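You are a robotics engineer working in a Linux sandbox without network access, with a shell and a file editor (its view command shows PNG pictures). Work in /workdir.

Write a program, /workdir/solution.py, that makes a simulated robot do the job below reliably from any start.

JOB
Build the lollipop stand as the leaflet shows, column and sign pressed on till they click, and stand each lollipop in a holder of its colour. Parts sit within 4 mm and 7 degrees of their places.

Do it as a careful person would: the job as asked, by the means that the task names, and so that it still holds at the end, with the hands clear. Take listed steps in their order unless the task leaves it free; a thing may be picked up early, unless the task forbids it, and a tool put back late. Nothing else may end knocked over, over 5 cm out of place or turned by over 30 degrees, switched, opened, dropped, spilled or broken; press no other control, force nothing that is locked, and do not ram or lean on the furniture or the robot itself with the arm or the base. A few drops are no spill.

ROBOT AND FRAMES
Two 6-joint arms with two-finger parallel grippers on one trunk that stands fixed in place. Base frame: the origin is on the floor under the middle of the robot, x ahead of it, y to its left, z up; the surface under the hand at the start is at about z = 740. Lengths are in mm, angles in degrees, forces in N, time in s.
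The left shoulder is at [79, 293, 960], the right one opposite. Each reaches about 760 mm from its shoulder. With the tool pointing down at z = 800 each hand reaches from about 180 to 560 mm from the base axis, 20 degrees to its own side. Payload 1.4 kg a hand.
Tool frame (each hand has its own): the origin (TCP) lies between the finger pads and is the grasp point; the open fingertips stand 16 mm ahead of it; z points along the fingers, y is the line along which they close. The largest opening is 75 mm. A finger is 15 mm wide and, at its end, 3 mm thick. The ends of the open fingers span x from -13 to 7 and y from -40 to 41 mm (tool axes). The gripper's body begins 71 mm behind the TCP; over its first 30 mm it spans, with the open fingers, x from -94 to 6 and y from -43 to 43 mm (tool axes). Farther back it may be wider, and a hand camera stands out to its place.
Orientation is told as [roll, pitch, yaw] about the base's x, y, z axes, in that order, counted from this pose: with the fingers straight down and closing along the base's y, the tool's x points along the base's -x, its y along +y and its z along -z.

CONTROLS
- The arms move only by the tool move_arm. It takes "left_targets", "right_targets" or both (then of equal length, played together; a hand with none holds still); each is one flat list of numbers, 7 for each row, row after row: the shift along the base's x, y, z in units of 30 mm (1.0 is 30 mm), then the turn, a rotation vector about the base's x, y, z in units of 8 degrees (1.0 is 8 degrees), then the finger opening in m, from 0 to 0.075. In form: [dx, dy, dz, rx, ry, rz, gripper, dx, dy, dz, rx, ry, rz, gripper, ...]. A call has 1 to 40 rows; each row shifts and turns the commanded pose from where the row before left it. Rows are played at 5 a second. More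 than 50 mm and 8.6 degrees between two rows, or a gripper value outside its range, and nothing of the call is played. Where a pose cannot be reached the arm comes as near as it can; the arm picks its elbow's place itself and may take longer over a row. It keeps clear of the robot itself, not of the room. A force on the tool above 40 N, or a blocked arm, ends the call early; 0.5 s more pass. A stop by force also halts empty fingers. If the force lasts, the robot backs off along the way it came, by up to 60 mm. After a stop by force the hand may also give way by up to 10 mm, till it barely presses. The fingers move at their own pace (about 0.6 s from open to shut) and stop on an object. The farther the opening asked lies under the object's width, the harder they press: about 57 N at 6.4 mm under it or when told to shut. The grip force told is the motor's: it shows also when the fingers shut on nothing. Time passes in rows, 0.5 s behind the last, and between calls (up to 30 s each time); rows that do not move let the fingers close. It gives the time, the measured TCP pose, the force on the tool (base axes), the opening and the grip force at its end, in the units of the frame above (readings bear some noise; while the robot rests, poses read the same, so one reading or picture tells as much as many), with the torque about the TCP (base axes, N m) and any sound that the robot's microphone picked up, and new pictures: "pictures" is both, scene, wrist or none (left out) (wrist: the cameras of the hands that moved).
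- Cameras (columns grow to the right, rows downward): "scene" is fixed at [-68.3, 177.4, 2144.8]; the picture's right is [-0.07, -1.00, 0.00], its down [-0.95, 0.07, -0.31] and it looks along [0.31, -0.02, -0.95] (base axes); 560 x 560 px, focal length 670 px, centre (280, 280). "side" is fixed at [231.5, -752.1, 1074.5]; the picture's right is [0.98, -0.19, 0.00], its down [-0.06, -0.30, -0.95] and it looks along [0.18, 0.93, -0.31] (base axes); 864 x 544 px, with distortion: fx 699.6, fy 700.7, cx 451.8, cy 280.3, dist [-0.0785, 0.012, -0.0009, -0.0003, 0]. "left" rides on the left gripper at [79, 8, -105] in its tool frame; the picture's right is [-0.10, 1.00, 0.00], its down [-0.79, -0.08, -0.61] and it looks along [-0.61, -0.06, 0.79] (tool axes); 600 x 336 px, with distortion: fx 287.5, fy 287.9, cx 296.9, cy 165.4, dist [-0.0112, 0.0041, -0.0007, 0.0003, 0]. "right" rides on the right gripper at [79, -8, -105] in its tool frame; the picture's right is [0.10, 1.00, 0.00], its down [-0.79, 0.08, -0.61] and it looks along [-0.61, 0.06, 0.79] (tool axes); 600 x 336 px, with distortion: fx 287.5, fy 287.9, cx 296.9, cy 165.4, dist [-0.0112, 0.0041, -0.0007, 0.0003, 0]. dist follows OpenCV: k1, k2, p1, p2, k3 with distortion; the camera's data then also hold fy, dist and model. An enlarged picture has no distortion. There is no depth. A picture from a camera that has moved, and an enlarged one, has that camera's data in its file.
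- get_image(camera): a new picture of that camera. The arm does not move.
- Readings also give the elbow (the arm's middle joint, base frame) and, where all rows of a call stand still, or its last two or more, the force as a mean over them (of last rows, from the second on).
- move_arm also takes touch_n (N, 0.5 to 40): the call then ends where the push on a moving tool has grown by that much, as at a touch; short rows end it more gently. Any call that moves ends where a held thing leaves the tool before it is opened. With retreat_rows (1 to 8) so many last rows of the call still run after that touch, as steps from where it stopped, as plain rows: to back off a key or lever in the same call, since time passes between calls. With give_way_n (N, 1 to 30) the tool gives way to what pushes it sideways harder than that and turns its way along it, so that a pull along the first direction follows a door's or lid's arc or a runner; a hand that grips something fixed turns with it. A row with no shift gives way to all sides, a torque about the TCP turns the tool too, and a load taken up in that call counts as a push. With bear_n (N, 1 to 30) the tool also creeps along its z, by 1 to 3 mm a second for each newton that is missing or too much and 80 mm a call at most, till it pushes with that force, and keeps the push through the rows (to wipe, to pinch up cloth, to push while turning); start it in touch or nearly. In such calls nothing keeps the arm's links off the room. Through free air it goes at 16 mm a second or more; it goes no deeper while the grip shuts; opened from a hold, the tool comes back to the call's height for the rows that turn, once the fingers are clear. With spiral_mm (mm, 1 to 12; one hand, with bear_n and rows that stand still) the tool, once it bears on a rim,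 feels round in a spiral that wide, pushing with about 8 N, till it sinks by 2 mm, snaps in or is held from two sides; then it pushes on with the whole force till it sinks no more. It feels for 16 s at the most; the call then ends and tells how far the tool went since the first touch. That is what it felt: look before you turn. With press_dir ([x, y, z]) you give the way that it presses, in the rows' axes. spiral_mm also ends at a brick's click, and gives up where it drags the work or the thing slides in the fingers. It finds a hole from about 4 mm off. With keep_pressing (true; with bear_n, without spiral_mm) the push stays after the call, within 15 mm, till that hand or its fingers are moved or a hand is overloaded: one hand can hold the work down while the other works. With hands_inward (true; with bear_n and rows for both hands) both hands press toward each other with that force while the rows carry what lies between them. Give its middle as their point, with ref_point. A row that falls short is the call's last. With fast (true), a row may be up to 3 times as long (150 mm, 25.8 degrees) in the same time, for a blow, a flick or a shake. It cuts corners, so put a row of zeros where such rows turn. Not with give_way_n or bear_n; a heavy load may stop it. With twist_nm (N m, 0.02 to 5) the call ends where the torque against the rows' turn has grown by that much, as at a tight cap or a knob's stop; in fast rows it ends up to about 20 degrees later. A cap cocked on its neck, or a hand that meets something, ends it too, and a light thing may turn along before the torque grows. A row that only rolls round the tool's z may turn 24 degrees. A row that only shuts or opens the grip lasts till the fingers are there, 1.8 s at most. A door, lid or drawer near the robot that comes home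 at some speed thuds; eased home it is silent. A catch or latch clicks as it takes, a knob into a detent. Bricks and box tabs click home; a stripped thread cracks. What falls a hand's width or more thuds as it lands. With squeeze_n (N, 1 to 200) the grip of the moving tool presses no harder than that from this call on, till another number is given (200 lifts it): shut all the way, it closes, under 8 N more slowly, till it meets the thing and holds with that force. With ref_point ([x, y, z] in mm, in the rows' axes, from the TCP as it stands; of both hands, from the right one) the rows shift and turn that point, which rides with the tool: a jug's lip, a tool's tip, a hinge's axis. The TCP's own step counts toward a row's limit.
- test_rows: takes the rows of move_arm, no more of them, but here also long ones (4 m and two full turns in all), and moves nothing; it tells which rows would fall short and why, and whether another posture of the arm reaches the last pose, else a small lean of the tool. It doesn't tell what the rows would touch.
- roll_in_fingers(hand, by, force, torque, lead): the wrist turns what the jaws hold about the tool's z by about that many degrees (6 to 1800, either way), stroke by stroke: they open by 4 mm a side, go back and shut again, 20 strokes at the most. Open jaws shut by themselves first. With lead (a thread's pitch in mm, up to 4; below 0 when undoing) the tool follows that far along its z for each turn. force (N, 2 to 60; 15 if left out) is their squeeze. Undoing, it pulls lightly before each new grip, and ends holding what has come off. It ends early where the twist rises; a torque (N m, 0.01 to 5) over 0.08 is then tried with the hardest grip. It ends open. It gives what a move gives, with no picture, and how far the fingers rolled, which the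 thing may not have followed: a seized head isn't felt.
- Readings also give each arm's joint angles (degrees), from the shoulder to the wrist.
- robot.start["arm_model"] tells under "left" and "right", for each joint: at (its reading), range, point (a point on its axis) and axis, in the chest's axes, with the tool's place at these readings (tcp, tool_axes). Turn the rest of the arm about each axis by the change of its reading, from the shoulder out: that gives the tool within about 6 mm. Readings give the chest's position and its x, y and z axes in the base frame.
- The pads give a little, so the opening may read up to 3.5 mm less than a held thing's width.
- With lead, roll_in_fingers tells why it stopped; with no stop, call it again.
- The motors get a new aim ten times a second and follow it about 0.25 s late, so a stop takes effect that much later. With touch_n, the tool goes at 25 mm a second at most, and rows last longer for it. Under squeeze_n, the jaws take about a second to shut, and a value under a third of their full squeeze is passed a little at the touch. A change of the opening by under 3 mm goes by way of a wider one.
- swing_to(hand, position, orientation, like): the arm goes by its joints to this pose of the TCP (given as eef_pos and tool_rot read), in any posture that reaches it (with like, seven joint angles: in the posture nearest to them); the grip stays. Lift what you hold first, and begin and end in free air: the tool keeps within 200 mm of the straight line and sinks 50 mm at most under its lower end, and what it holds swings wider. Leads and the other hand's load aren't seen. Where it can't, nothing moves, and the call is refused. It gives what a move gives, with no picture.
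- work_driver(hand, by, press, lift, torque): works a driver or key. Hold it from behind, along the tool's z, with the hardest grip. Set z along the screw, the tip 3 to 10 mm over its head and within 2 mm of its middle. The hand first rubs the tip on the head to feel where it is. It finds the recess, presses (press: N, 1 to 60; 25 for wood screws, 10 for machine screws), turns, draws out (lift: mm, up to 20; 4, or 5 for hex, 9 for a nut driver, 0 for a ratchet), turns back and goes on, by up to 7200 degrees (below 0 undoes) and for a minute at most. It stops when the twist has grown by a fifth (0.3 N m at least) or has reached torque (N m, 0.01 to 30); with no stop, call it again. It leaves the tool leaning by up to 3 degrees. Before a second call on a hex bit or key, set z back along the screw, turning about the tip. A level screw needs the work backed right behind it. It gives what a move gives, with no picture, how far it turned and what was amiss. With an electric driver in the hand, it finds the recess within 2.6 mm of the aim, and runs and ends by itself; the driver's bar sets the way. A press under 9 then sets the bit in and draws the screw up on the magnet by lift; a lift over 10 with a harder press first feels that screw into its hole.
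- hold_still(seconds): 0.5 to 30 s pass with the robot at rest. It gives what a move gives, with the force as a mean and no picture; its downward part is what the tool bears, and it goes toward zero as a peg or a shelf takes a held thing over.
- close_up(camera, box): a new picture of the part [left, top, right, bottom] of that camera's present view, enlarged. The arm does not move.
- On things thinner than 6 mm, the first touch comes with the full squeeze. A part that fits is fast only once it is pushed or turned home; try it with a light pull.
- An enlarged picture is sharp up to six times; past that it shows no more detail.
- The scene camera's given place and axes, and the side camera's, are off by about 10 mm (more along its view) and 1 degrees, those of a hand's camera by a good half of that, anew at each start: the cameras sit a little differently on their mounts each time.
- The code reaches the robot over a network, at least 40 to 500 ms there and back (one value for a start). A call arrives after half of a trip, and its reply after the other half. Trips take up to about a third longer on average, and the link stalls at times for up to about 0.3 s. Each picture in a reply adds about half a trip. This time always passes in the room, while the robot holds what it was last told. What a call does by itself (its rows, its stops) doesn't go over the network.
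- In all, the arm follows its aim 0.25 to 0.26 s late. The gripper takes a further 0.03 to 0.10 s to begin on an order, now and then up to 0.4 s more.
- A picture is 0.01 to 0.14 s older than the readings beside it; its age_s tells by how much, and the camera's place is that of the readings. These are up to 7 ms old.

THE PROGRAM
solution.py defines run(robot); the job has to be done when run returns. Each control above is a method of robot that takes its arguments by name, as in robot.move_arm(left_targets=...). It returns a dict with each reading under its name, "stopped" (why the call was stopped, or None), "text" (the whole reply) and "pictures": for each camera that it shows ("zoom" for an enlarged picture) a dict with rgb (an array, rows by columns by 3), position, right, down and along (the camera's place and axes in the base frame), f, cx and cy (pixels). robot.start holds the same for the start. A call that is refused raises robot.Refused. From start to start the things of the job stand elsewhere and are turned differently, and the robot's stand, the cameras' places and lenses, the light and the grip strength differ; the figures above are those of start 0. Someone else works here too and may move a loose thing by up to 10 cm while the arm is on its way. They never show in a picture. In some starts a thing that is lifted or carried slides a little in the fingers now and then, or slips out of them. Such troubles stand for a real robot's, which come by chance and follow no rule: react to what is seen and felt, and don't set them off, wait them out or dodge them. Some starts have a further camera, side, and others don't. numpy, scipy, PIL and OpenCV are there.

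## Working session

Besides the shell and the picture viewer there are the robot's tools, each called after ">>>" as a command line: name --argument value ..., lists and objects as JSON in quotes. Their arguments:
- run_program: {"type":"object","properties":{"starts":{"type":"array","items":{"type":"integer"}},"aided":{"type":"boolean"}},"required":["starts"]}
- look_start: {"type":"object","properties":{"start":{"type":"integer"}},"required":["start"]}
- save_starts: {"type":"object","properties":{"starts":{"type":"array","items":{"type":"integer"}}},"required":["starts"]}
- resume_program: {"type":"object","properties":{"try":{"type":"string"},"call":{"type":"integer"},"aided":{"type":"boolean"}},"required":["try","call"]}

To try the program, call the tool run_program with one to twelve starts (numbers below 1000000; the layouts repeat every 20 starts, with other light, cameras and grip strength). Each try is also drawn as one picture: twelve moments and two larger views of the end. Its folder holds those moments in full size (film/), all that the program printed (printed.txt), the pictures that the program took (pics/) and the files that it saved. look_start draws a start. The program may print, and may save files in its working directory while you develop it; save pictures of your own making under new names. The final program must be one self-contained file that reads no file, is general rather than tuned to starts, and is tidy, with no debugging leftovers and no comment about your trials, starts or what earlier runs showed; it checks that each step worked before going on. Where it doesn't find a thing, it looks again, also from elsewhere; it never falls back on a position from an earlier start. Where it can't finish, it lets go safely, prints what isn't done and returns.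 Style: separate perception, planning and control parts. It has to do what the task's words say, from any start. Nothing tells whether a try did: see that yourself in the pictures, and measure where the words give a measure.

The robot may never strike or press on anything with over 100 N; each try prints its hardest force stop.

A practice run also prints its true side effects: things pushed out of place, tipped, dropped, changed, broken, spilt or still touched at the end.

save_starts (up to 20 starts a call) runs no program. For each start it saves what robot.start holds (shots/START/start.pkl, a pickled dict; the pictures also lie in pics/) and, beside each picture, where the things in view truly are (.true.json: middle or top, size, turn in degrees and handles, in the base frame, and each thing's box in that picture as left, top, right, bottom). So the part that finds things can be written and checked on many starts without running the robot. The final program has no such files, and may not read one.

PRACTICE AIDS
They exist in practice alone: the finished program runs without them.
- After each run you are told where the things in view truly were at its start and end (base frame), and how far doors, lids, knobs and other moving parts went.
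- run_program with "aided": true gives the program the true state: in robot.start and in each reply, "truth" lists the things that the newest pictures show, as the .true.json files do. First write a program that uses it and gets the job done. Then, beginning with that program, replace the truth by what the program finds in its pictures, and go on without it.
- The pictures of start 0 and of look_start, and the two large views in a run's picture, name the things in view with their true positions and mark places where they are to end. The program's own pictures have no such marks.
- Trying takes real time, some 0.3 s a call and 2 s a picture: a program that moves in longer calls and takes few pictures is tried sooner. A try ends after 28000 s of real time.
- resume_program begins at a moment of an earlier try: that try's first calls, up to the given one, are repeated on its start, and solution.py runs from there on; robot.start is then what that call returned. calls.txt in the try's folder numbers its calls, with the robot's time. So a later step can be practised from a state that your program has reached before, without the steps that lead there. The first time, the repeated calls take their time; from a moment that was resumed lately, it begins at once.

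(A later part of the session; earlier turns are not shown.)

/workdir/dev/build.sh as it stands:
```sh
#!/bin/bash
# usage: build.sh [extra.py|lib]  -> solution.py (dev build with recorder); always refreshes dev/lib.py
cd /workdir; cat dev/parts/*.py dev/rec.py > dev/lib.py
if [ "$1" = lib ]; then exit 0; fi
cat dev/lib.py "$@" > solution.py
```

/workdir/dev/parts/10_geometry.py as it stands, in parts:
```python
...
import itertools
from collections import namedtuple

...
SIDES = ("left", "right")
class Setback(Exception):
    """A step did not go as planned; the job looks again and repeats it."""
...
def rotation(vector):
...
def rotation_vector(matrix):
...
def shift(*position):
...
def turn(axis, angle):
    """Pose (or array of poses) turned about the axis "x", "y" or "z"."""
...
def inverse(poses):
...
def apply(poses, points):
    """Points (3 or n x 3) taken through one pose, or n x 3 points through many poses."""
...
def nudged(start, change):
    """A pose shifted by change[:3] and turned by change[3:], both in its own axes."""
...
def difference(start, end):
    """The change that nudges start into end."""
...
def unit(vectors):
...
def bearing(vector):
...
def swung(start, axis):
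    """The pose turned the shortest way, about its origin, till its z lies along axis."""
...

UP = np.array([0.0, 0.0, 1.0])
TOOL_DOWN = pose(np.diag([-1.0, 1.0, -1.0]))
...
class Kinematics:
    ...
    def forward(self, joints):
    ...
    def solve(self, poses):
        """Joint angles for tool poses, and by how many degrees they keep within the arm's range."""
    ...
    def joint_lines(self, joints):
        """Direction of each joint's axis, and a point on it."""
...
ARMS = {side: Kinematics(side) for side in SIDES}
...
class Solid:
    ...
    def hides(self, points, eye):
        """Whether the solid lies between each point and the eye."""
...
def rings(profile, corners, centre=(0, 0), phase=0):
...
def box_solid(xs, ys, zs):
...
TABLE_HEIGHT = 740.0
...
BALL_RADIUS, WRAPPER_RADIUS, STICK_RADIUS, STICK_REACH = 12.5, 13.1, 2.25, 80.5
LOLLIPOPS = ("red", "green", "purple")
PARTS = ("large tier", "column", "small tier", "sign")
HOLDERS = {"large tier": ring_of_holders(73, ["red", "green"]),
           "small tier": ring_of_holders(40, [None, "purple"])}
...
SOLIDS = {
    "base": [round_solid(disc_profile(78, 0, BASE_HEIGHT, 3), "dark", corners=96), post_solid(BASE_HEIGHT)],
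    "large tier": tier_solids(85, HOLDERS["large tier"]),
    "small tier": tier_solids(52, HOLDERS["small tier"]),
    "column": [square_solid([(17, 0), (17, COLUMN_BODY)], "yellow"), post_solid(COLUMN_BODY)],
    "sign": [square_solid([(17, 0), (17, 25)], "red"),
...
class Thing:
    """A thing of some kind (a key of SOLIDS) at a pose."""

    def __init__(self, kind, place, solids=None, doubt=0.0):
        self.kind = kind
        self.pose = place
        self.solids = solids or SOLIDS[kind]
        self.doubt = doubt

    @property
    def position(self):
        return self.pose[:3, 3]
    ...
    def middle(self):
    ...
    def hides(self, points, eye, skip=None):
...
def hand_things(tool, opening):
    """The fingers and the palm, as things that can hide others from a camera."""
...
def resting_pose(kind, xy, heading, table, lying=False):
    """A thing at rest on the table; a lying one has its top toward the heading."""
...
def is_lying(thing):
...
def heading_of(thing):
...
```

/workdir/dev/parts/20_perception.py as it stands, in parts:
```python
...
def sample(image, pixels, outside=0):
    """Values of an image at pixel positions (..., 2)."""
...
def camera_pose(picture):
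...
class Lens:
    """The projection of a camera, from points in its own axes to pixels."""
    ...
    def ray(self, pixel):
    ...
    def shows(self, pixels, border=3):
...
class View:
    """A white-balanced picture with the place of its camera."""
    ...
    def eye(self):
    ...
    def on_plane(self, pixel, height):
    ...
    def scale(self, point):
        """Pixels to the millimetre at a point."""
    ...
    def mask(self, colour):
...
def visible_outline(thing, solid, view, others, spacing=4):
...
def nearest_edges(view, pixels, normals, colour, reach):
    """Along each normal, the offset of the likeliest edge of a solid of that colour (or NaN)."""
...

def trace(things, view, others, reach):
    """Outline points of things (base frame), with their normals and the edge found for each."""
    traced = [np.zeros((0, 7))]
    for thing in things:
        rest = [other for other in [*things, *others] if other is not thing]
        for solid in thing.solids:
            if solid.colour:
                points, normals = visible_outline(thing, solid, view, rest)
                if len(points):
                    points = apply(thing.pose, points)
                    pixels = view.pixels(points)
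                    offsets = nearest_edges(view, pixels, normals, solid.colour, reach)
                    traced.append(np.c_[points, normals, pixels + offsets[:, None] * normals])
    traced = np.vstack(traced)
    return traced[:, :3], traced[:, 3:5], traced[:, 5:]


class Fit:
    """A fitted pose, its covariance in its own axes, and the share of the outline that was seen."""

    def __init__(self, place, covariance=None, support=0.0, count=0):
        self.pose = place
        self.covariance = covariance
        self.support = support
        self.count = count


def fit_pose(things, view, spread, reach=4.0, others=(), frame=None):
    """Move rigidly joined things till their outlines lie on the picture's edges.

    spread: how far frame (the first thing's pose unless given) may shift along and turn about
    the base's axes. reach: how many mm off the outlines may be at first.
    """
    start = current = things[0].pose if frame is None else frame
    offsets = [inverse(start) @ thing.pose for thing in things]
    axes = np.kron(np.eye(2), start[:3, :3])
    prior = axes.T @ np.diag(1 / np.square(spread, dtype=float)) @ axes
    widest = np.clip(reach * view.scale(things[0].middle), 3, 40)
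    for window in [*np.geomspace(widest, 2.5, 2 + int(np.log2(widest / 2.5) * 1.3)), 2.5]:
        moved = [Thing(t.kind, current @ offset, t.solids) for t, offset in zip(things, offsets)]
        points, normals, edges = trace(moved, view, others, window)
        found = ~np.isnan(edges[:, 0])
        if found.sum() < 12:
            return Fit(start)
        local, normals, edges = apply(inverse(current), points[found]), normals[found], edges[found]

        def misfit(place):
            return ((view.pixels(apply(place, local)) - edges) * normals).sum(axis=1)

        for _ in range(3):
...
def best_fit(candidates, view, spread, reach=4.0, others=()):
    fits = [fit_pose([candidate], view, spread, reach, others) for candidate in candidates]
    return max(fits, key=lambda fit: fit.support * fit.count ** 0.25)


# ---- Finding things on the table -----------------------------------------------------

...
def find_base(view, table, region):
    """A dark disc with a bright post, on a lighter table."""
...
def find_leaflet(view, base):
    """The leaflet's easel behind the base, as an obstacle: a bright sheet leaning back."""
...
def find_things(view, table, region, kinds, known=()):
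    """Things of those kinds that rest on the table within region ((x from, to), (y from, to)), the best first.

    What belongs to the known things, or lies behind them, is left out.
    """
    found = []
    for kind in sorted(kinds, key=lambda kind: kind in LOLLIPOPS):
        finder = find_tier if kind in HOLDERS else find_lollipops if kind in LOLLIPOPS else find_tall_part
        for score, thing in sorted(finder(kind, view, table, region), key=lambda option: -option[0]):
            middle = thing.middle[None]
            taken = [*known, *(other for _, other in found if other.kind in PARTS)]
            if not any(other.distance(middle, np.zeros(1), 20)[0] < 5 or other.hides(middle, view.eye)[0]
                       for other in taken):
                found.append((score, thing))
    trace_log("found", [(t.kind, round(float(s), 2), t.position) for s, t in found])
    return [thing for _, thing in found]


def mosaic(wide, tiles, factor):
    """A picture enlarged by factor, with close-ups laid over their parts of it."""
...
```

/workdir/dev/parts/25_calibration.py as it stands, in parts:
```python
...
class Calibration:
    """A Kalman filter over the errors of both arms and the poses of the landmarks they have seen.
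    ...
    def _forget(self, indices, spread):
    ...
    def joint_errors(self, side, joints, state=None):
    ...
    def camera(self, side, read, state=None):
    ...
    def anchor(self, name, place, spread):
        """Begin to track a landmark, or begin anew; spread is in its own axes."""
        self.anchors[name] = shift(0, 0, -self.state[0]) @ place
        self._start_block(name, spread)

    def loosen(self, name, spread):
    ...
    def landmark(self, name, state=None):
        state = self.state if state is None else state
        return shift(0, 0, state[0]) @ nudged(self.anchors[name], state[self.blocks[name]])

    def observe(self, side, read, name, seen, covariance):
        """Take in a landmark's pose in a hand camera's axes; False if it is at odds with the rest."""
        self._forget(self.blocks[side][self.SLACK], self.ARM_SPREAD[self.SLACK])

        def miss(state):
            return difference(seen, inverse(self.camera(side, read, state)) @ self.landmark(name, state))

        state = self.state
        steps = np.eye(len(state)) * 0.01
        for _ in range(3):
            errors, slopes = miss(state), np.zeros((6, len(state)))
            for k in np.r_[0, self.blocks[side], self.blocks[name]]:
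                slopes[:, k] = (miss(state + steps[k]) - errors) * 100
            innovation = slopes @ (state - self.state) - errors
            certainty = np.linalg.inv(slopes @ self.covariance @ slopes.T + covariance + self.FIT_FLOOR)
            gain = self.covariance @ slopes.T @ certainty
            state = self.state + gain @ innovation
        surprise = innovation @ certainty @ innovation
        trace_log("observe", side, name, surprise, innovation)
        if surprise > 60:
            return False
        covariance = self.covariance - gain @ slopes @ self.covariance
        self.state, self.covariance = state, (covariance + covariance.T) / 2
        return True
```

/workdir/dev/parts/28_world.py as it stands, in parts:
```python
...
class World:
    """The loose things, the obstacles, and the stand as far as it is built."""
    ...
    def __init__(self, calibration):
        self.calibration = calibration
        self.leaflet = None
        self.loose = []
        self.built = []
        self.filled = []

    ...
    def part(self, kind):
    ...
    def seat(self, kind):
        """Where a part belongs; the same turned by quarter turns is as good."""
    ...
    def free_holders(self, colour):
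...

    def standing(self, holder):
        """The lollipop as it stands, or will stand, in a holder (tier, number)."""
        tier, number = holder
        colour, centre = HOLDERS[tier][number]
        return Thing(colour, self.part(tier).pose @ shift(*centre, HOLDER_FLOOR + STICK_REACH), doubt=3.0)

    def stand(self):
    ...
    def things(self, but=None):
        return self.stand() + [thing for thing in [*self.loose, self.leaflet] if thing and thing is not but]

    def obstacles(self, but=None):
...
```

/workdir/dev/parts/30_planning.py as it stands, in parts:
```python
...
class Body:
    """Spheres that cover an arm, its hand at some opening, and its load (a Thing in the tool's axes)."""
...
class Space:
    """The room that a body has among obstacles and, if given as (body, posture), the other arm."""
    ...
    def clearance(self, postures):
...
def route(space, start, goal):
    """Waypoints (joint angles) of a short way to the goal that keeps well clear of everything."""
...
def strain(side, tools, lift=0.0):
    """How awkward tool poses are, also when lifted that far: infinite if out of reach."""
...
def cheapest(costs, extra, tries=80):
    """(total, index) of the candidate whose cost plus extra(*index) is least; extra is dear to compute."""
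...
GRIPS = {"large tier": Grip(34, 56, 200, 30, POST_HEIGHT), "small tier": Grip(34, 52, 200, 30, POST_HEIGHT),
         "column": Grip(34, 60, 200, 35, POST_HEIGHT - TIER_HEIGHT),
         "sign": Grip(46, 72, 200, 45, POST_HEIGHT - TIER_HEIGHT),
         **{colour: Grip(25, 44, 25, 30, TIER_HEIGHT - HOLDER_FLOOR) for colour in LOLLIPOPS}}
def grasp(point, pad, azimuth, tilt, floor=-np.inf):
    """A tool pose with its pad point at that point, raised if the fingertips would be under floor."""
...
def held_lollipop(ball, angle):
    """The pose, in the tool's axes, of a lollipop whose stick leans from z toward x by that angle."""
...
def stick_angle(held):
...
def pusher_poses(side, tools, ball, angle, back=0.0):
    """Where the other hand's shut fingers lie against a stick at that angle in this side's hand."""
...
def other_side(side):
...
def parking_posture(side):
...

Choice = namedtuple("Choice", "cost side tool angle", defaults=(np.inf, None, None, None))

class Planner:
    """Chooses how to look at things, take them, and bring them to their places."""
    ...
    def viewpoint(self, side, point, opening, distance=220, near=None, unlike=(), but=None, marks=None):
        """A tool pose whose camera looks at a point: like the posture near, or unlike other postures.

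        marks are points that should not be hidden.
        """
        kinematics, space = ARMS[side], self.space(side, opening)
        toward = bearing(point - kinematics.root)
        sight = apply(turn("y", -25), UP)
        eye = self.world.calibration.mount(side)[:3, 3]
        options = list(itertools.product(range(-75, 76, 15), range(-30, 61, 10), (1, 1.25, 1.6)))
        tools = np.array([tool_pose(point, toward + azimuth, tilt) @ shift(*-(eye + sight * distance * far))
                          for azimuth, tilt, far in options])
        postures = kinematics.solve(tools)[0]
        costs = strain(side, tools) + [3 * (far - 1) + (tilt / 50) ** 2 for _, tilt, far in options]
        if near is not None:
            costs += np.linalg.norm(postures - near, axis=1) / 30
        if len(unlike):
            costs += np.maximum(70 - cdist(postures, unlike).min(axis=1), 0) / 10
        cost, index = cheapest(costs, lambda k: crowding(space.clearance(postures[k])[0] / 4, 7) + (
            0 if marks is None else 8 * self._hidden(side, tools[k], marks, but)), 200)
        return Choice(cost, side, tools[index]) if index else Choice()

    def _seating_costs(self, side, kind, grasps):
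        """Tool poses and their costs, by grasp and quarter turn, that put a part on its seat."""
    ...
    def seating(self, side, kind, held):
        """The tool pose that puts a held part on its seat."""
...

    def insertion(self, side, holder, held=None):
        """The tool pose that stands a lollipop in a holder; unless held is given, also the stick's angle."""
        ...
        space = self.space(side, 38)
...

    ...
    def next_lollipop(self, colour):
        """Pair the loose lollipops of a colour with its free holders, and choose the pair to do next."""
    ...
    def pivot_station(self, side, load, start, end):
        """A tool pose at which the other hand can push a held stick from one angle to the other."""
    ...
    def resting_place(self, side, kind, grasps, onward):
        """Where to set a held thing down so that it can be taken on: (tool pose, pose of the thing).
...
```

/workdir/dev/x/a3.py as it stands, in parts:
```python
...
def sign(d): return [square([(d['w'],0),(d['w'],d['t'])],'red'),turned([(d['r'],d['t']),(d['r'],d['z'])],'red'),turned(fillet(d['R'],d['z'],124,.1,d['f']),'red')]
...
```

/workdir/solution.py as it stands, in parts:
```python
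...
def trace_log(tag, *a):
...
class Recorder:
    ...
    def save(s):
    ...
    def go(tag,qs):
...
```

```bash
cd /workdir; python3 - <<'E'
p='/workdir/dev/parts/20_perception.py';s=open(p).read()
s=s.replace('''                found.append((score, thing))
    trace_log''','''                found.append((score, thing))
                if kind in PARTS:
                    break
    trace_log''')
s=s.replace('''def fit_pose(things, view, spread, reach=4.0, others=(), frame=None):
    """Move rigidly joined things till their outlines lie on the picture's edges.

    spread: how far frame (the first thing's pose unless given) may shift along and turn about
    the base's axes. reach: how many mm off the outlines may be at first.
    """
    start = current = things[0].pose if frame is None else frame
    offsets = [inverse(start) @ thing.pose for thing in things]
''','''def fit_pose(thing, view, spread, reach=4.0, others=()):
    """Move a thing till its outline lies on the picture's edges.

    spread: how far it may shift along and turn about the base's axes.
    reach: how many mm off the outline may be at first.
    """
    start = current = thing.pose
''')
s=s.replace("view.scale(things[0].middle)","view.scale(thing.middle)")
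s=s.replace('''        moved = [Thing(t.kind, current @ offset, t.solids) for t, offset in zip(things, offsets)]
        points, normals, edges = trace(moved, view, others, window)
''','''        points, normals, edges = trace(Thing(thing.kind, current, thing.solids), view, others, window)
''')
a=s.index("def trace(");b=s.index("class Fit:")
s=s[:a]+'''def trace(thing, view, others, reach):
    """Outline points of a thing (base frame), with their normals and the edge found for each."""
    traced = [np.zeros((0, 7))]
    for solid in (solid for solid in thing.solids if solid.colour):
        points, normals = visible_outline(thing, solid, view, others)
        if len(points):
            points = apply(thing.pose, points)
            pixels = view.pixels(points)
            offsets = nearest_edges(view, pixels, normals, solid.colour, reach)
            traced.append(np.c_[points, normals, pixels + offsets[:, None] * normals])
    traced = np.vstack(traced)
    return traced[:, :3], traced[:, 3:5], traced[:, 5:]


'''+s[b:]
s=s.replace("fit_pose([candidate], view","fit_pose(candidate, view")
s=s.replace('''# ---- Finding things on the table''','''def stick_direction(view, tool, ball, angle, spread):
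    """The pose of a held lollipop with its ball at that point of the tool, and how plainly its stick ends.

    Tries sticks within spread degrees of the angle for edges along their sides and at their end.
    """
    light = cv2.GaussianBlur(np.log(view.image + 25), (0, 0), max(0.6, 0.2 * view.scale(apply(tool, ball))))
    centre, steps, counts = np.array([angle, 0.0]), np.array([1.0, 0.6]), (int(spread), int(spread))
    for _ in range(2):
        grid = centre + steps * np.stack(np.meshgrid(*[np.arange(-n, n + 1) for n in counts]), -1).reshape(-1, 2)
        poses = tool @ shift(*ball) @ turn("y", grid[:, 0] + 180) @ turn("x", grid[:, 1])
        way = -poses[:, None, :3, 2]
        tips = poses[:, None, :3, 3] + STICK_REACH * way
        sideways = unit(np.cross(way, tips - view.eye))
        rim = unit(np.cross(sideways, way))

        def step(first, second):
            pixels = view.pixels(np.array([first, second]))
            values = sample(light, pixels)
            return np.sqrt(np.linalg.norm(values[0] - values[1], axis=-1).clip(0, 0.6)) * view.lens.shows(pixels[0])

        def flanks(distances):
            axis = tips + np.array(distances)[:, None] * way
            return np.mean([step(axis + k * (STICK_RADIUS - 0.6) * sideways, axis + k * (STICK_RADIUS + 0.6) * sideways)
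                            for k in (1, -1)], axis=(0, 2))

        slant = np.radians([-50, -25, 0, 25, 50])[:, None]
        outward = np.cos(slant) * rim * np.sign((rim * (view.eye - tips)).sum(-1))[..., None] + np.sin(slant) * sideways
        end = tips + (STICK_RADIUS - 0.3) * outward - 0.4 * way
        ending = step(end - 1.3 * way, end + 1.3 * way).mean(axis=1)
        ending += flanks([-1.5, -3, -4.5, -6]) - flanks([5, 7, 9, 11])
        scores = 2 * flanks(np.arange(-52, -6, 3)) + ending - 0.1 * ((grid[:, 0] - angle) / spread) ** 2
        best = scores.argmax()
        centre, steps, counts = grid[best], steps / 4, (5, 4)
    return poses[best], ending[best], scores[best] - ending[best]


# ---- Finding things on the table''',1)
open(p,'w').write(s)

p='/workdir/dev/parts/25_calibration.py';s=open(p).read()
s=s.replace('''spread is in its own axes."""''','''spread is along and about the base's axes."""''')
s=s.replace('''        return shift(0, 0, state[0]) @ nudged(self.anchors[name], state[self.blocks[name]])
''','''        anchor, change = self.anchors[name], state[self.blocks[name]]
        return pose(rotation(change[3:]) @ anchor[:3, :3], anchor[:3, 3] + change[:3] + state[0] * UP)

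    def new_picture(self, side):
        self._forget(self.blocks[side][self.SLACK], self.ARM_SPREAD[self.SLACK])
''')
s=s.replace('''        self._forget(self.blocks[side][self.SLACK], self.ARM_SPREAD[self.SLACK])

        def miss''','''
        def miss''')
s=s.replace('trace_log("observe", side, name, surprise, innovation)','trace_log("!observe", side, name, surprise, innovation)')
open(p,'w').write(s)

p='/workdir/dev/parts/28_world.py';s=open(p).read()
s=s.replace('''        self.leaflet = None
''','''        self.leaflet = Thing("leaflet", np.eye(4), [box_solid((620, 1000), (-400, 500), (700, 1000))])
''')
s=s.replace('''[*self.loose, self.leaflet] if thing and thing is not but]''','''[*self.loose, self.leaflet] if thing is not but]''')
s=s.replace('''    def standing(self, holder):''','''    def remaining(self):
        """What is not yet in its place, in the order of the leaflet."""
        return [kind for kind in STEPS
                for _ in (self.free_holders(kind) if kind in LOLLIPOPS else {kind} - {*self.built})]

    def missing(self):
        """What is neither in its place nor known to lie on the table."""
        return Counter(self.remaining()) - Counter(thing.kind for thing in self.loose)

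    def standing(self, holder):''')
s+='''
class Eyes:
    """Takes pictures, and keeps the world and the calibration up to date with them."""

    REGION = ((120, 860), (-640, 760))
    ON_TABLE = (30, 30, 0.3, 0.15, 0.15, 30)

    def __init__(self, robot, world):
        self.robot, self.world, self.calibration = robot, world, world.calibration
        self.lenses = {side: Lens(robot.start["pictures"][side]) for side in SIDES}
        self.scene = None
        self.scene_pose = camera_pose(robot.start["pictures"]["scene"])
        self.pairs = []
        self.dismissed = []

    # The scene camera

    def _scene_view(self):
        wide = self.robot.get_image(camera="scene")["pictures"]["scene"]
        view = View(wide, self.scene_pose)
        factor = int(np.clip(np.ceil(0.8 / view.scale(np.array([400, 50, TABLE_HEIGHT]))), 2, 3))
        xs, ys = (np.linspace(*span, 30) for span in self.REGION)
        pixels = view.pixels(np.array(list(itertools.product(xs, ys, [TABLE_HEIGHT]))))
        tile = view.lens.size // factor
        corners = np.unique(pixels[view.lens.shows(pixels)] // tile, axis=0).astype(int) * tile
        tiles = [self.robot.close_up(camera="scene", box=np.r_[corner, corner + tile].tolist())["pictures"]["zoom"]
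                 for corner in corners]
        return View(mosaic(wide, tiles, factor), self.scene_pose)

    def survey(self):
        """Find the loose things anew from above; the arms have to be parked."""
        world = self.world
        self.scene = self._scene_view()
        world.loose = []
        if not world.built:
            base = find_base(self.scene, world.table, self.REGION)
            if base:
                self._take_base(base)
                self.base_pixel = self.scene.pixels(base.middle)
        self._take_things(self.scene, self.REGION)
        for thing in world.loose:
            thing.pixel = self.scene.pixels(thing.middle)

    def _take_base(self, base):
        self.calibration.anchor("base", base.pose, self.ON_TABLE)
        self.world.built.append("base")
        self.world.leaflet = find_leaflet(self.scene, base)
        self.world.leaflet.pixel = self.scene.pixels(self.world.leaflet.middle)

    def _take_things(self, view, region):
        world = self.world
        for thing in find_things(view, world.table, region, list(world.missing()), world.things()):
            known = [other.position for other in world.loose + self.dismissed if other.kind == thing.kind]
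            if thing.kind in world.missing() and all(np.linalg.norm(thing.position - p) > 24 for p in known):
                thing.doubt = 5.0 if len(self.pairs) > 1 else 25.0
                world.loose.append(thing)

    def scan(self, arm, region):
        """Look for the missing things with a hand camera."""
        view = self._hand_view(arm)
        base = not self.world.built and find_base(view, self.world.table, region)
        if base:
            self._take_base(base)
        self._take_things(view, region)

    def _align_scene(self, pixel, point):
        """Correct the scene camera, and all that it alone has seen, by a point that a hand camera has measured."""
        given = camera_pose(self.robot.start["pictures"]["scene"])
        self.pairs.append((self.scene.lens.ray(pixel), point))
        rays, points = (np.array(column) for column in zip(*self.pairs))

        def misses(change):
            seen = apply(inverse(nudged(given, change)), points)
            off = np.cross(seen, rays) / 2
            return np.r_[(off / (1 + (off ** 2).sum(axis=1, keepdims=True) / 9) ** 0.35).ravel(),
                         change / (12, 12, 20, 1.2, 1.2, 1.2)]

        self.scene.pose = self.scene_pose = nudged(given, least_squares(misses, np.zeros(6)).x)
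        for thing in self.world.things():
            if thing.pixel is not None:
                thing.pose = shift(*self.scene.on_plane(thing.pixel, thing.middle[2]) - thing.middle) @ thing.pose
                thing.doubt = min(thing.doubt, 8.0 if len(self.pairs) < 4 else 5.0)

    def unchanged(self):
        """Whether the loose things that the scene camera can see still show their colours in their places."""
        view = View(self.robot.get_image(camera="scene")["pictures"]["scene"], self.scene_pose)
        for thing in self.world.loose:
            colour = {"large tier": "green", "small tier": "purple", "column": "yellow", "sign": "red"}
            solids = [s for s in thing.solids if s.colour == colour.get(thing.kind, thing.kind)]
            points = apply(thing.pose, [solid.centre for solid in solids])
            hidden = np.any([other.hides(points, view.eye) for other in self.world.obstacles(thing)], axis=0)
            points = points[view.lens.shows(view.pixels(points)) & ~hidden]
            around = points[:, None] + rings([(0, 0), (5, 0), (9, 0)], 8)
            if len(points) and sample(view.mask(solids[0].colour), view.pixels(around)).max(axis=1).mean() < 0.4:
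                trace_log("!changed", thing.kind, thing.position)
                return False
        return True

    # The hand cameras

    def _hand_view(self, arm, things=(), margin=10.0):
        """A picture from a hand's camera, enlarged so far that it still shows the things."""
        side, lens = arm.side, self.lenses[arm.side]
        self.calibration.new_picture(side)
        box = np.r_[0, 0, lens.size]
        if things:
            back = inverse(self.calibration.camera(side, arm.read_joints))
            points = np.vstack([apply(back @ thing.pose, solid.points) for thing in things for solid in thing.solids])
            pixels, border = lens.pixels(points), margin * lens.focal[0] / max(points[:, 2].mean(), 100)
            low, high = pixels.min(axis=0) - border, pixels.max(axis=0) + border
            size = np.clip((np.minimum(high, lens.size) - np.maximum(low, 0)) / lens.size, 0.3, 1).max() * lens.size
            corner = np.clip((np.minimum(high, lens.size) + np.maximum(low, 0) - size) / 2, 0, lens.size - size)
            box = np.r_[corner, corner + size]
        if box[2] - box[0] > 0.9 * lens.size[0]:
            picture = self.robot.get_image(camera=side)["pictures"][side]
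        else:
            picture = self.robot.close_up(camera=side, box=box.round().astype(int).tolist())["pictures"]["zoom"]
        arm.read_pose = camera_pose(picture) @ inverse(self.calibration.mounts[side])
        return View(picture, self.calibration.camera(side, arm.read_joints))

    def _in_the_way(self, arm, kind=None, but=None):
        """All that may hide a thing from a hand's camera."""
        things = [thing for thing in self.world.things(but) if thing.kind != kind] + hand_things(arm.pose, arm.gap)
        return things + ([Thing(arm.load.kind, arm.pose @ arm.load.pose)] if arm.load else [])

    def _observe(self, arm, view, kind, fit):
        taken = self.calibration.observe(arm.side, arm.read_joints, kind, inverse(view.pose) @ fit.pose, fit.covariance)
        view.pose = self.calibration.camera(arm.side, arm.read_joints)
        return taken

    def measure(self, arm, thing, search=60.0):
        """Measure a thing that rests on the table within search mm of where it is thought to be."""
        kind, table = thing.kind, self.world.table
        view = self._hand_view(arm, [thing], search * 0.7)
        region = [(v - search, v + search) for v in thing.middle[:2]]
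        guesses = [thing]
        for height in (0, -18, 18) if search > 80 else (0,):
            if kind == "base":
                guesses += filter(None, [find_base(view, table + height, region)])
            elif search > 20 or kind in LOLLIPOPS:
                found = find_things(view, table + height, region, [kind], self.world.stand())
                guesses += sorted(found, key=lambda other: np.linalg.norm(other.middle - thing.middle))[:1]
        if kind in ("base", "column", "sign") and search > 20:
            guesses += [Thing(kind, guesses[-1].pose @ turn("z", a)) for a in (18, -18, 36, -36)
                        if not is_lying(guesses[-1])]
        spread = (8, 8, 0.7, 0.3, 0.3, 10) if kind in LOLLIPOPS else (20, 20, 20, 5, 5, 20)
        others = self._in_the_way(arm, "base" if kind == "base" else None, thing)
        fit = best_fit(guesses, view, spread, 8 if search > 80 else 4, others)
        trace_log("!measure", kind, fit.support, fit.count, fit.pose[:3, 3] - thing.position)
        trace_log("fit", Thing(kind, fit.pose), view.pose)
        if fit.support < 0.55 or fit.count < 30:
            return False
        seen = Thing(kind, fit.pose)
        place = resting_pose(kind, seen.middle, heading_of(seen), table, is_lying(seen))
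        if kind not in LOLLIPOPS:
            if is_lying(seen):
                fit.pose = seen.pose = nearest_turn(seen.pose, place)
            if not (thing.tracked and self._observe(arm, view, kind, fit)):
                self.calibration.anchor(kind, place, self.ON_TABLE)
                thing.tracked = self._observe(arm, view, kind, fit)
            place = self.calibration.landmark(kind) if thing.tracked else seen.pose
        pixel, thing.pixel, thing.pose, thing.doubt = thing.pixel, None, place, 0.0
        if pixel is not None:
            self._align_scene(pixel, thing.middle)
        return True

    def check_stand(self, arm, kinds, view=None):
        """Refine the calibration on built parts; returns those that were seen to be in their places."""
        view = view or self._hand_view(arm, [self.world.part(kind) for kind in kinds])
        seen = []
        for kind in kinds:
            fit = fit_pose(self.world.part(kind), view, (5, 5, 5, 2, 2, 4), 4, self._in_the_way(arm, kind))
            trace_log("!stand", kind, fit.support, fit.count)
            trace_log("fit", Thing(kind, fit.pose), view.pose)
            if fit.support > 0.5 and fit.count > 40 and self._observe(arm, view, kind, fit):
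                seen.append(kind)
        return seen

    def check_load(self, arm, landmarks=(), spread=8.0):
        """Measure how a thing sits in the fingers, and the arm's pose by parts of the stand; False if it can't."""
        load = arm.load
        shown = [Thing(load.kind, arm.pose @ load.pose), *(self.world.part(kind) for kind in landmarks)]
        view = self._hand_view(arm, shown)
        tool, fingers = arm.pose, hand_things(arm.pose, arm.gap)
        if load.kind in LOLLIPOPS:
            balls = [Thing(load.kind, tool @ shift(x, 0, z) @ load.pose, SOLIDS[load.kind][:1])
                     for x, z in ((0, 0), (4, 0), (-4, 0), (0, 5))]
            fit = fit_pose(balls[0], view, (2, 2, 2, 0.1, 0.1, 0.1), 3, fingers)
            if fit.support < 0.7:
                fit = best_fit(balls, view, (4, 4, 4, 0.1, 0.1, 0.1), 4, fingers)
            ball = apply(inverse(tool), fit.pose[:3, 3])
            place, ending, flank = stick_direction(view, tool, ball, stick_angle(load.pose), spread)
            good = fit.support > 0.45 and ending > 0.25
            trace_log("!ball", fit.support, fit.count, ball, "stick", stick_angle(inverse(tool) @ place), (inverse(tool) @ place)[1, 2] * 57.3, ending, flank)
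        else:
            guess = Thing(load.kind, tool @ load.pose)
            fit = fit_pose(guess, view, (3, 3, 3, 3, 3, 3), 4, fingers)
            if fit.support < 0.7:
                slid = [Thing(load.kind, tool @ turn("y", a) @ shift(x, 0, z) @ load.pose)
                        for a in (0, 7, -7, 15, -15) for x, z in ((0, 0), (5, 3), (-5, 3))]
                fit = best_fit(slid, view, (6, 6, 6, 5, 5, 5), 5, fingers)
            place, good = fit.pose, fit.support > 0.5
            trace_log("!held", fit.support, fit.count, difference(tool @ load.pose, place))
        trace_log("fit", Thing(load.kind, place), view.pose)
        if good:
            load.pose = inverse(tool) @ place
        self.check_stand(arm, landmarks, view)
        return good

    def stands(self, arm, holder):
        """Whether a lollipop stands upright in its holder."""
        lollipop = self.world.standing(holder)
        view = self._hand_view(arm, [lollipop], 15)
        ball = Thing(lollipop.kind, lollipop.pose, lollipop.solids[:1])
        fit = fit_pose(ball, view, (6, 6, 2, 0.1, 0.1, 0.1), 8, hand_things(arm.pose, arm.gap))
        off = fit.pose[:3, 3] - lollipop.position
        trace_log("!stands", fit.support, fit.count, off)
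        trace_log("fit", Thing(ball.kind, fit.pose), view.pose)
        return fit.support > 0.4 and np.linalg.norm(off) < 11

'''
s=s.replace('''                self._take_base(base)
                self.base_pixel = self.scene.pixels(base.middle)
''','''                self._take_base(base)
                base.pixel = self.scene.pixels(base.middle)
''')
s=s.replace('''        self.world.built.append("base")
''','''        self.world.built.append("base")
        self.base = base
''').replace('''        self.scene = None
''','''        self.scene = self.base = None
''')
open(p,'w').write(s)

p='/workdir/dev/parts/10_geometry.py';s=open(p).read()
s=s.replace("from collections import namedtuple","from collections import Counter, namedtuple")
s=s.replace('''PARTS = ("large tier"''','''STEPS = ("large tier", "column", "red", "green", "small tier", "purple", "sign")
PARTS = ("large tier"''')
s=s.replace('''    """A thing of some kind (a key of SOLIDS) at a pose."""
''','''    """A thing of some kind (a key of SOLIDS) at a pose that may be off by doubt.

    pixel is where the scene camera showed it, as long as only that camera has seen it;
    tracked tells that it serves the calibration as a landmark.
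    """
''')
s=s.replace('''        self.doubt = doubt
''','''        self.doubt = doubt
        self.pixel = None
        self.tracked = False
''')
s=s.replace('''UP = np.array(''','''def nearest_turn(square, like):
    """The pose of a square thing, turned by quarter turns about its z to come nearest to another."""
    turns = square @ turn("z", np.arange(0, 360, 90))
    return turns[(turns[:, :3, 0] @ like[:3, 0]).argmax()]


def lifted(place, height):
    return shift(0, 0, height) @ place


UP = np.array(''')
open(p,'w').write(s)

p='/workdir/dev/parts/30_planning.py';s=open(p).read()
s=s.replace('''"cost side tool angle", defaults=(np.inf, None, None, None))''','''"cost side tool angle direct", defaults=(np.inf, None, None, None, True))''')
s=s.replace('''        return Choice(cost, side, tools[index]) if index else Choice()

    def fetching''','''        return Choice(cost, side, tools[index], direct=direct) if index else Choice()

    def fetching''')
s=s.replace('''    def insertion(self''','''    def way_in(self, side, tool, opening, load, length):
        """A pose from which a straight move of about that length leads to the tool pose, well clear."""
        space = self.space(side, opening, load)
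        flats = (tool @ load.pose)[:3, :2].T if load else []
        ways = [UP * length, -tool[:3, 2] * length, UP * 85, *(k * 85 * flat for flat in flats for k in (1, -1))]
        lines = np.array([[shift(*way * share) @ tool for share in np.linspace(0, 1, 12)] for way in ways])
        costs = strain(side, lines).max(axis=1) / 4 + np.arange(len(ways)) / 10

        def extra(k):
            gaps = space.clearance(ARMS[side].solve(lines[k])[0])
            return max(min(gaps[0], 6) - gaps.min(), 0) + max(12 - gaps[-1], 0) / 2

        _, index = cheapest(costs, extra)
        return lines[index][-1] if index else tool

    def insertion(self''')
open(p,'w').write(s)
E
cat > dev/parts/40_control.py <<'E'

# ======================================================================================
# Control
# ======================================================================================

def told_pose(reading, side):
    turned = Rotation.from_euler("xyz", reading[f"{side}_tool_rot"], degrees=True).as_matrix()
    return pose(turned @ TOOL_DOWN[:3, :3], reading[f"{side}_eef_pos"])


def paced(kinematics, start, end, stride):
    """Postures, one for each row, that ease from start to end at stride mm a row or less."""
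    tools = kinematics.forward(np.linspace(start, end, 9))
    travel = np.linalg.norm(np.diff(tools[:, :3, 3], axis=0), axis=1).max() * 8
    turning = np.linalg.norm(rotation_vector(tools[1:, :3, :3] @ inverse(tools)[:-1, :3, :3]), axis=1).max() * 8
    count = int(max(travel / stride, turning / 7.5, np.abs(end - start).max() / 9.0)) + 3
    speeds = np.minimum(np.minimum(np.arange(count), np.arange(count)[::-1]) + 1, 3)
    return start + (np.cumsum(speeds) / speeds.sum())[:, None] * (end - start)


class Arm:
    """Moves one arm to true poses, making up for its calibration and its soft joints.

    FRICTION is how many degrees a joint trails its command; STIFFNESS is in N m per radian.
    """

    FRICTION = np.array([0.19, 0.72, 0.33, 0.35, 0.27, 0.26])
    STIFFNESS = np.array([80, 80, 80, 10, 10, 10.0])

    def __init__(self, robot, side, calibration):
        self.robot, self.side, self.calibration = robot, side, calibration
        self.kinematics = ARMS[side]
        self._note(robot.start)
        self.command = self.read_pose
        self.opening = 75.0
        self.load = None

    def _note(self, reading):
        self.reading, self.read_pose = reading, told_pose(reading, self.side)

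    @property
    def read_joints(self):
        return self.kinematics.solve(self.read_pose)[0]

    @property
    def joints(self):
        read = self.read_joints
        return read + self.calibration.joint_errors(self.side, read)

    @property
    def pose(self):
        return self.kinematics.forward(self.joints)

    @property
    def gap(self):
        return self.reading[f"{self.side}_opening"]

    @property
    def body(self):
        return Body(self.side, self.gap, self.load)

    def _play(self, commands, **options):
        """Send commanded poses as rows."""
        rows = []
        for command in commands:
            step = np.r_[(command[:3, 3] - self.command[:3, 3]) / 30,
                         rotation_vector(command[:3, :3] @ self.command[:3, :3].T) / 8]
            count = int(max(np.linalg.norm(step[:3]) / 1.6, np.linalg.norm(step[3:]) / 1.06)) + 1
            rows += [[*(step / count).tolist(), self.opening / 1000]] * count
            self.command = command
        for first in range(0, len(rows), 40):
            self._note(self.robot.move_arm(**{f"{self.side}_targets": sum(rows[first:first + 40], [])}, **options))
            stopped = self.reading["stopped"]
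            if stopped:
                self._regain()
                raise Setback(f"the {self.side} arm {stopped}")

    def _regain(self):
        """A stop leaves the commanded pose unknown: set it to where the arm is."""
        self.command = self.read_pose
        place = {"position": self.reading[f"{self.side}_eef_pos"], "orientation": self.reading[f"{self.side}_tool_rot"]}
        try:
            self._note(self.robot.swing_to(hand=self.side, **place))
        except self.robot.Refused:
            self._note(self.robot.hold_still(seconds=0.5))

    def _track(self, postures):
        """Go through postures, with each joint's command ahead by what its friction takes."""
        before = self.read_joints
        leads = np.clip(self.kinematics.solve(self.command)[0] - before, -self.FRICTION, self.FRICTION)
        commands = []
        for goal in self.calibration.read_joints(self.side, np.asarray(postures)):
            leads = np.clip(leads + 8 * (goal - before), -self.FRICTION, self.FRICTION)
            commands.append(goal + leads)
            before = goal
        self._play(self.kinematics.forward(np.array(commands)))

    def follow(self, waypoints):
        """Go through waypoints (joint angles), slowing down at each."""
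        points, stride = [self.joints, *waypoints], 30 if self.load else 42
        self._track(np.vstack([paced(self.kinematics, a, b, stride) for a, b in zip(points, points[1:])]))

    def sweep(self, poses):
        """Go through tool poses, one in each row."""
        postures, room = self.kinematics.solve(np.asarray(poses))
        if room.min() < -1.5:
            raise Setback(f"a pose is out of the {self.side} arm's reach")
        self._track(postures)

    def slide(self, goal, stride=10.0):
        """Go straight to a tool pose."""
        start = self.pose
        change = difference(start, goal)
        count = int(max(np.linalg.norm(change[:3]) / stride, np.linalg.norm(change[3:]) / 5)) + 1
        self.sweep([nudged(start, change * share) for share in np.arange(1, count + 1) / count])

    def miss(self, goal, point=(0, 0, 0)):
        """How far a point of the tool is from where it would be at the goal."""
        return apply(self.pose, point) - apply(goal, point)

    def _levers(self, point):
        """How far a point of the tool moves, in mm per radian of each joint; and the joints' axes."""
        axes, pivots = self.kinematics.joint_lines(self.joints)
        return np.cross(axes, apply(self.pose, point) - pivots), axes

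    def _nudge(self, goal, point):
        """A small step that brings a point of the tool to its place, with the joints that stick least."""
        levers, axes = self._levers(point)
        slopes = np.vstack([np.radians(levers.T) / 0.3, axes.T / 0.4, np.diag(8 * self.FRICTION)])
        wanted = np.r_[-self.miss(goal, point) / 0.3, rotation_vector(goal[:3, :3] @ self.pose[:3, :3].T) / 0.4]
        step = np.linalg.lstsq(slopes, np.pad(wanted, (0, 6)), rcond=None)[0]
        commanded = self.kinematics.solve(self.command)[0]
        slack = np.maximum(self.FRICTION - np.sign(step) * (commanded - self.read_joints), 0)
        step = 0.8 * step + 0.75 * slack * np.clip(step / 0.08, -1, 1)
        self._play([self.kinematics.forward(commanded + step)])

    def settle(self, goal, tolerance, point=(0, 0, 0)):
        """Go to a pose and correct till a point of the tool is within tolerance of its place."""
        misses = []
        for _ in range(12):
            miss = np.linalg.norm(self.miss(goal, point) * (1, 1, 0.7))
            misses.append(miss)
            if miss < tolerance:
                break
            if miss > 4 or np.linalg.norm(difference(self.pose, goal)[3:]) > 1.2:
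                self.slide(goal, 6)
            else:
                self._nudge(goal, point)
        trace_log("!settle", np.array(misses))
        if np.linalg.norm(self.miss(goal, point)) > tolerance + 2.5:
            raise Setback(f"the {self.side} arm does not get to its pose")

    def press(self, force, point):
        """Push straight down at a point of the tool, which has to be in touch; 0 takes all load off."""
        torques = self._levers(point)[0] @ (-force * UP) / 1000
        start = self.kinematics.solve(self.command)[0]
        end = self.read_joints + np.degrees(torques / self.STIFFNESS)
        count = int(np.abs(end - start).max() / 2) + 1
        self._play(self.kinematics.forward(np.linspace(start, end, count + 1)[1:]))

    def heard(self, sound):
        return sound in self.reading["text"].lower()

    def set_fingers(self, opening, squeeze=None):
        if squeeze or opening != self.opening:
            self.opening = opening
            self._play([self.command], **({"squeeze_n": squeeze} if squeeze else {}))

    def holds(self, kind):
        return abs(self.gap - GRIPS[kind].width + 0.8) < 3.5 and self.opening == 0

E
cat > dev/parts/50_job.py <<'E'

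# ======================================================================================
# The job
# ======================================================================================

class Job:
    """Builds the stand step by step; after a setback it frees its hands, looks again and goes on."""

    PATIENCE = 10

    def __init__(self, robot):
        start = robot.start
        self.calibration = Calibration({side: inverse(told_pose(start, side)) @ camera_pose(start["pictures"][side])
                                        for side in SIDES})
        self.world = World(self.calibration)
        self.eyes = Eyes(robot, self.world)
        self.planner = Planner(self.world)
        self.arms = {side: Arm(robot, side, self.calibration) for side in SIDES}
        self.studied = set()

    # ---- Getting about

    def travel(self, arm, tool):
        other = self.arms[other_side(arm.side)]
        space = Space(arm.body, self.world.obstacles(), (other.body, other.joints))
        arm.follow(route(space, arm.joints, arm.kinematics.solve(tool)[0]))

    def park(self, *arms):
        for arm in arms or self.arms.values():
            posture = parking_posture(arm.side)
            if np.abs(arm.joints - posture).max() > 8:
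                self.travel(arm, arm.kinematics.forward(posture))

    def use(self, side):
        """The arm of that side, with the other one out of its way."""
        self.park(self.arms[other_side(side)])
        return self.arms[side]

    def withdraw(self, arm, length=40):
        arm.slide(self.planner.way_in(arm.side, arm.pose, arm.gap, arm.load, length))

    def look_at(self, arm, thing, distance=220, **wishes):
        """Bring a hand's camera before a thing; False if it can't be seen by this arm."""
        marks = apply(thing.pose, [solid.centre for solid in thing.solids if solid.centre[2] > -30])
        but = thing if thing.kind != "base" else None
        view = self.planner.viewpoint(arm.side, thing.middle, arm.gap, distance, but=but,
                                      marks=marks if but else None, **wishes)
        if view.side:
            self.travel(arm, view.tool)
        return bool(view.side)

    # ---- Finding things

    def survey(self):
        """Look at the whole table from above, then with the hands for whatever is needed next and not found."""
        self.park()
        self.eyes.survey()
        for x, y in itertools.product((300, 520), (-420, -140, 180, 500)):
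            if self.world.built and not {*self.world.remaining()[:1]} & {*self.world.missing()}:
                return
            self.scan(x, y)
        if not self.world.built:
            raise Setback("the base was not found")

    def scan(self, x, y):
        arm = self.use(SIDES[y < 0])
        view = self.planner.viewpoint(arm.side, np.array([x, y, self.world.table]), arm.gap, 330)
        if view.side:
            self.travel(arm, view.tool)
            self.eyes.scan(arm, ((x - 170, x + 200), (y - 220, y + 260)))

    def calibrate(self, side):
        """Look at the nearest tier and at the base from several postures."""
        arm = self.use(side)
        tiers = sorted((thing for thing in self.world.loose if thing.kind in HOLDERS),
                       key=lambda thing: np.linalg.norm(thing.position - arm.kinematics.root))
        postures = []
        for thing in tiers[:1] * 4 + [self.eyes.base] * (2 if tiers else 4):
            if thing.kind == "base":
                thing.pose = self.world.part("base").pose if thing.tracked else thing.pose
            if self.look_at(arm, thing, 230 if postures else 260, unlike=postures):
                if self.eyes.measure(arm, thing, (120, 100, 60)[min(len(postures), 2)]):
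                    postures.append(arm.joints)
        if len(postures) < 4 or not self.eyes.base.tracked:
            raise Setback(f"the {side} camera did not find the parts")
        self.studied.add(side)

    # ---- Taking things and setting them down

    def take(self, thing, onward):
        """Pick a thing up; returns the arm, and whether its grasp serves to put the thing in its place."""
        grip = GRIPS[thing.kind]
        choice = self.planner.fetching(thing, onward)
        side = choice.side or SIDES[int(thing.position[1] < 0)]
        for _ in range(2):
            arm = self.use(side)
            arm.set_fingers(grip.opening)
            near = arm.kinematics.solve(choice.tool)[0] if choice.side else None
            if not (self.look_at(arm, thing, 200 if thing.kind in LOLLIPOPS else 250, near=near)
                    and self.eyes.measure(arm, thing)):
                raise Setback(f"the {thing.kind} is not where it was")
            choice = self.planner.fetching(thing, onward)
            if choice.side is None:
                raise Setback(f"the {thing.kind} can't be grasped")
            if choice.side == side:
                break
            side = choice.side
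        arm = self.use(choice.side)
        arm.set_fingers(grip.opening)
        relative = inverse(thing.pose) @ choice.tool
        self.travel(arm, lifted(choice.tool, grip.lift))
        before = thing.pose
        if not self.eyes.measure(arm, thing, 15) or np.linalg.norm(thing.position - before[:3, 3]) > 9:
            raise Setback(f"the {thing.kind} is not where it was")
        tool = (nearest_turn(thing.pose, before) if thing.kind in PARTS else thing.pose) @ relative
        arm.slide(lifted(tool, grip.lift - 8))
        arm.slide(lifted(tool, 1), 6)
        arm.settle(tool, 1.4)
        held = inverse(arm.pose) @ thing.pose
        arm.set_fingers(0, grip.squeeze)
        trace_log("!closed", arm.gap, inverse(arm.pose) @ np.r_[thing.position, 1])
        if not arm.holds(thing.kind):
            raise Setback(f"the fingers missed the {thing.kind}")
        held = inverse(arm.pose) @ thing.pose
        held[1, 3] -= apply(held, apply(inverse(thing.pose), thing.middle))[1]
        self.world.loose.remove(thing)
        arm.load = Thing(thing.kind, held)
        arm.slide(lifted(tool, grip.lift + 8), 8)
        self.check_grip(arm)
        return arm, choice.direct

    def check_grip(self, arm):
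        if not arm.holds(arm.load.kind):
            raise Setback(f"the {arm.load.kind} slipped out of the fingers")

    def let_go(self, arm):
        kind, arm.load = arm.load.kind, None
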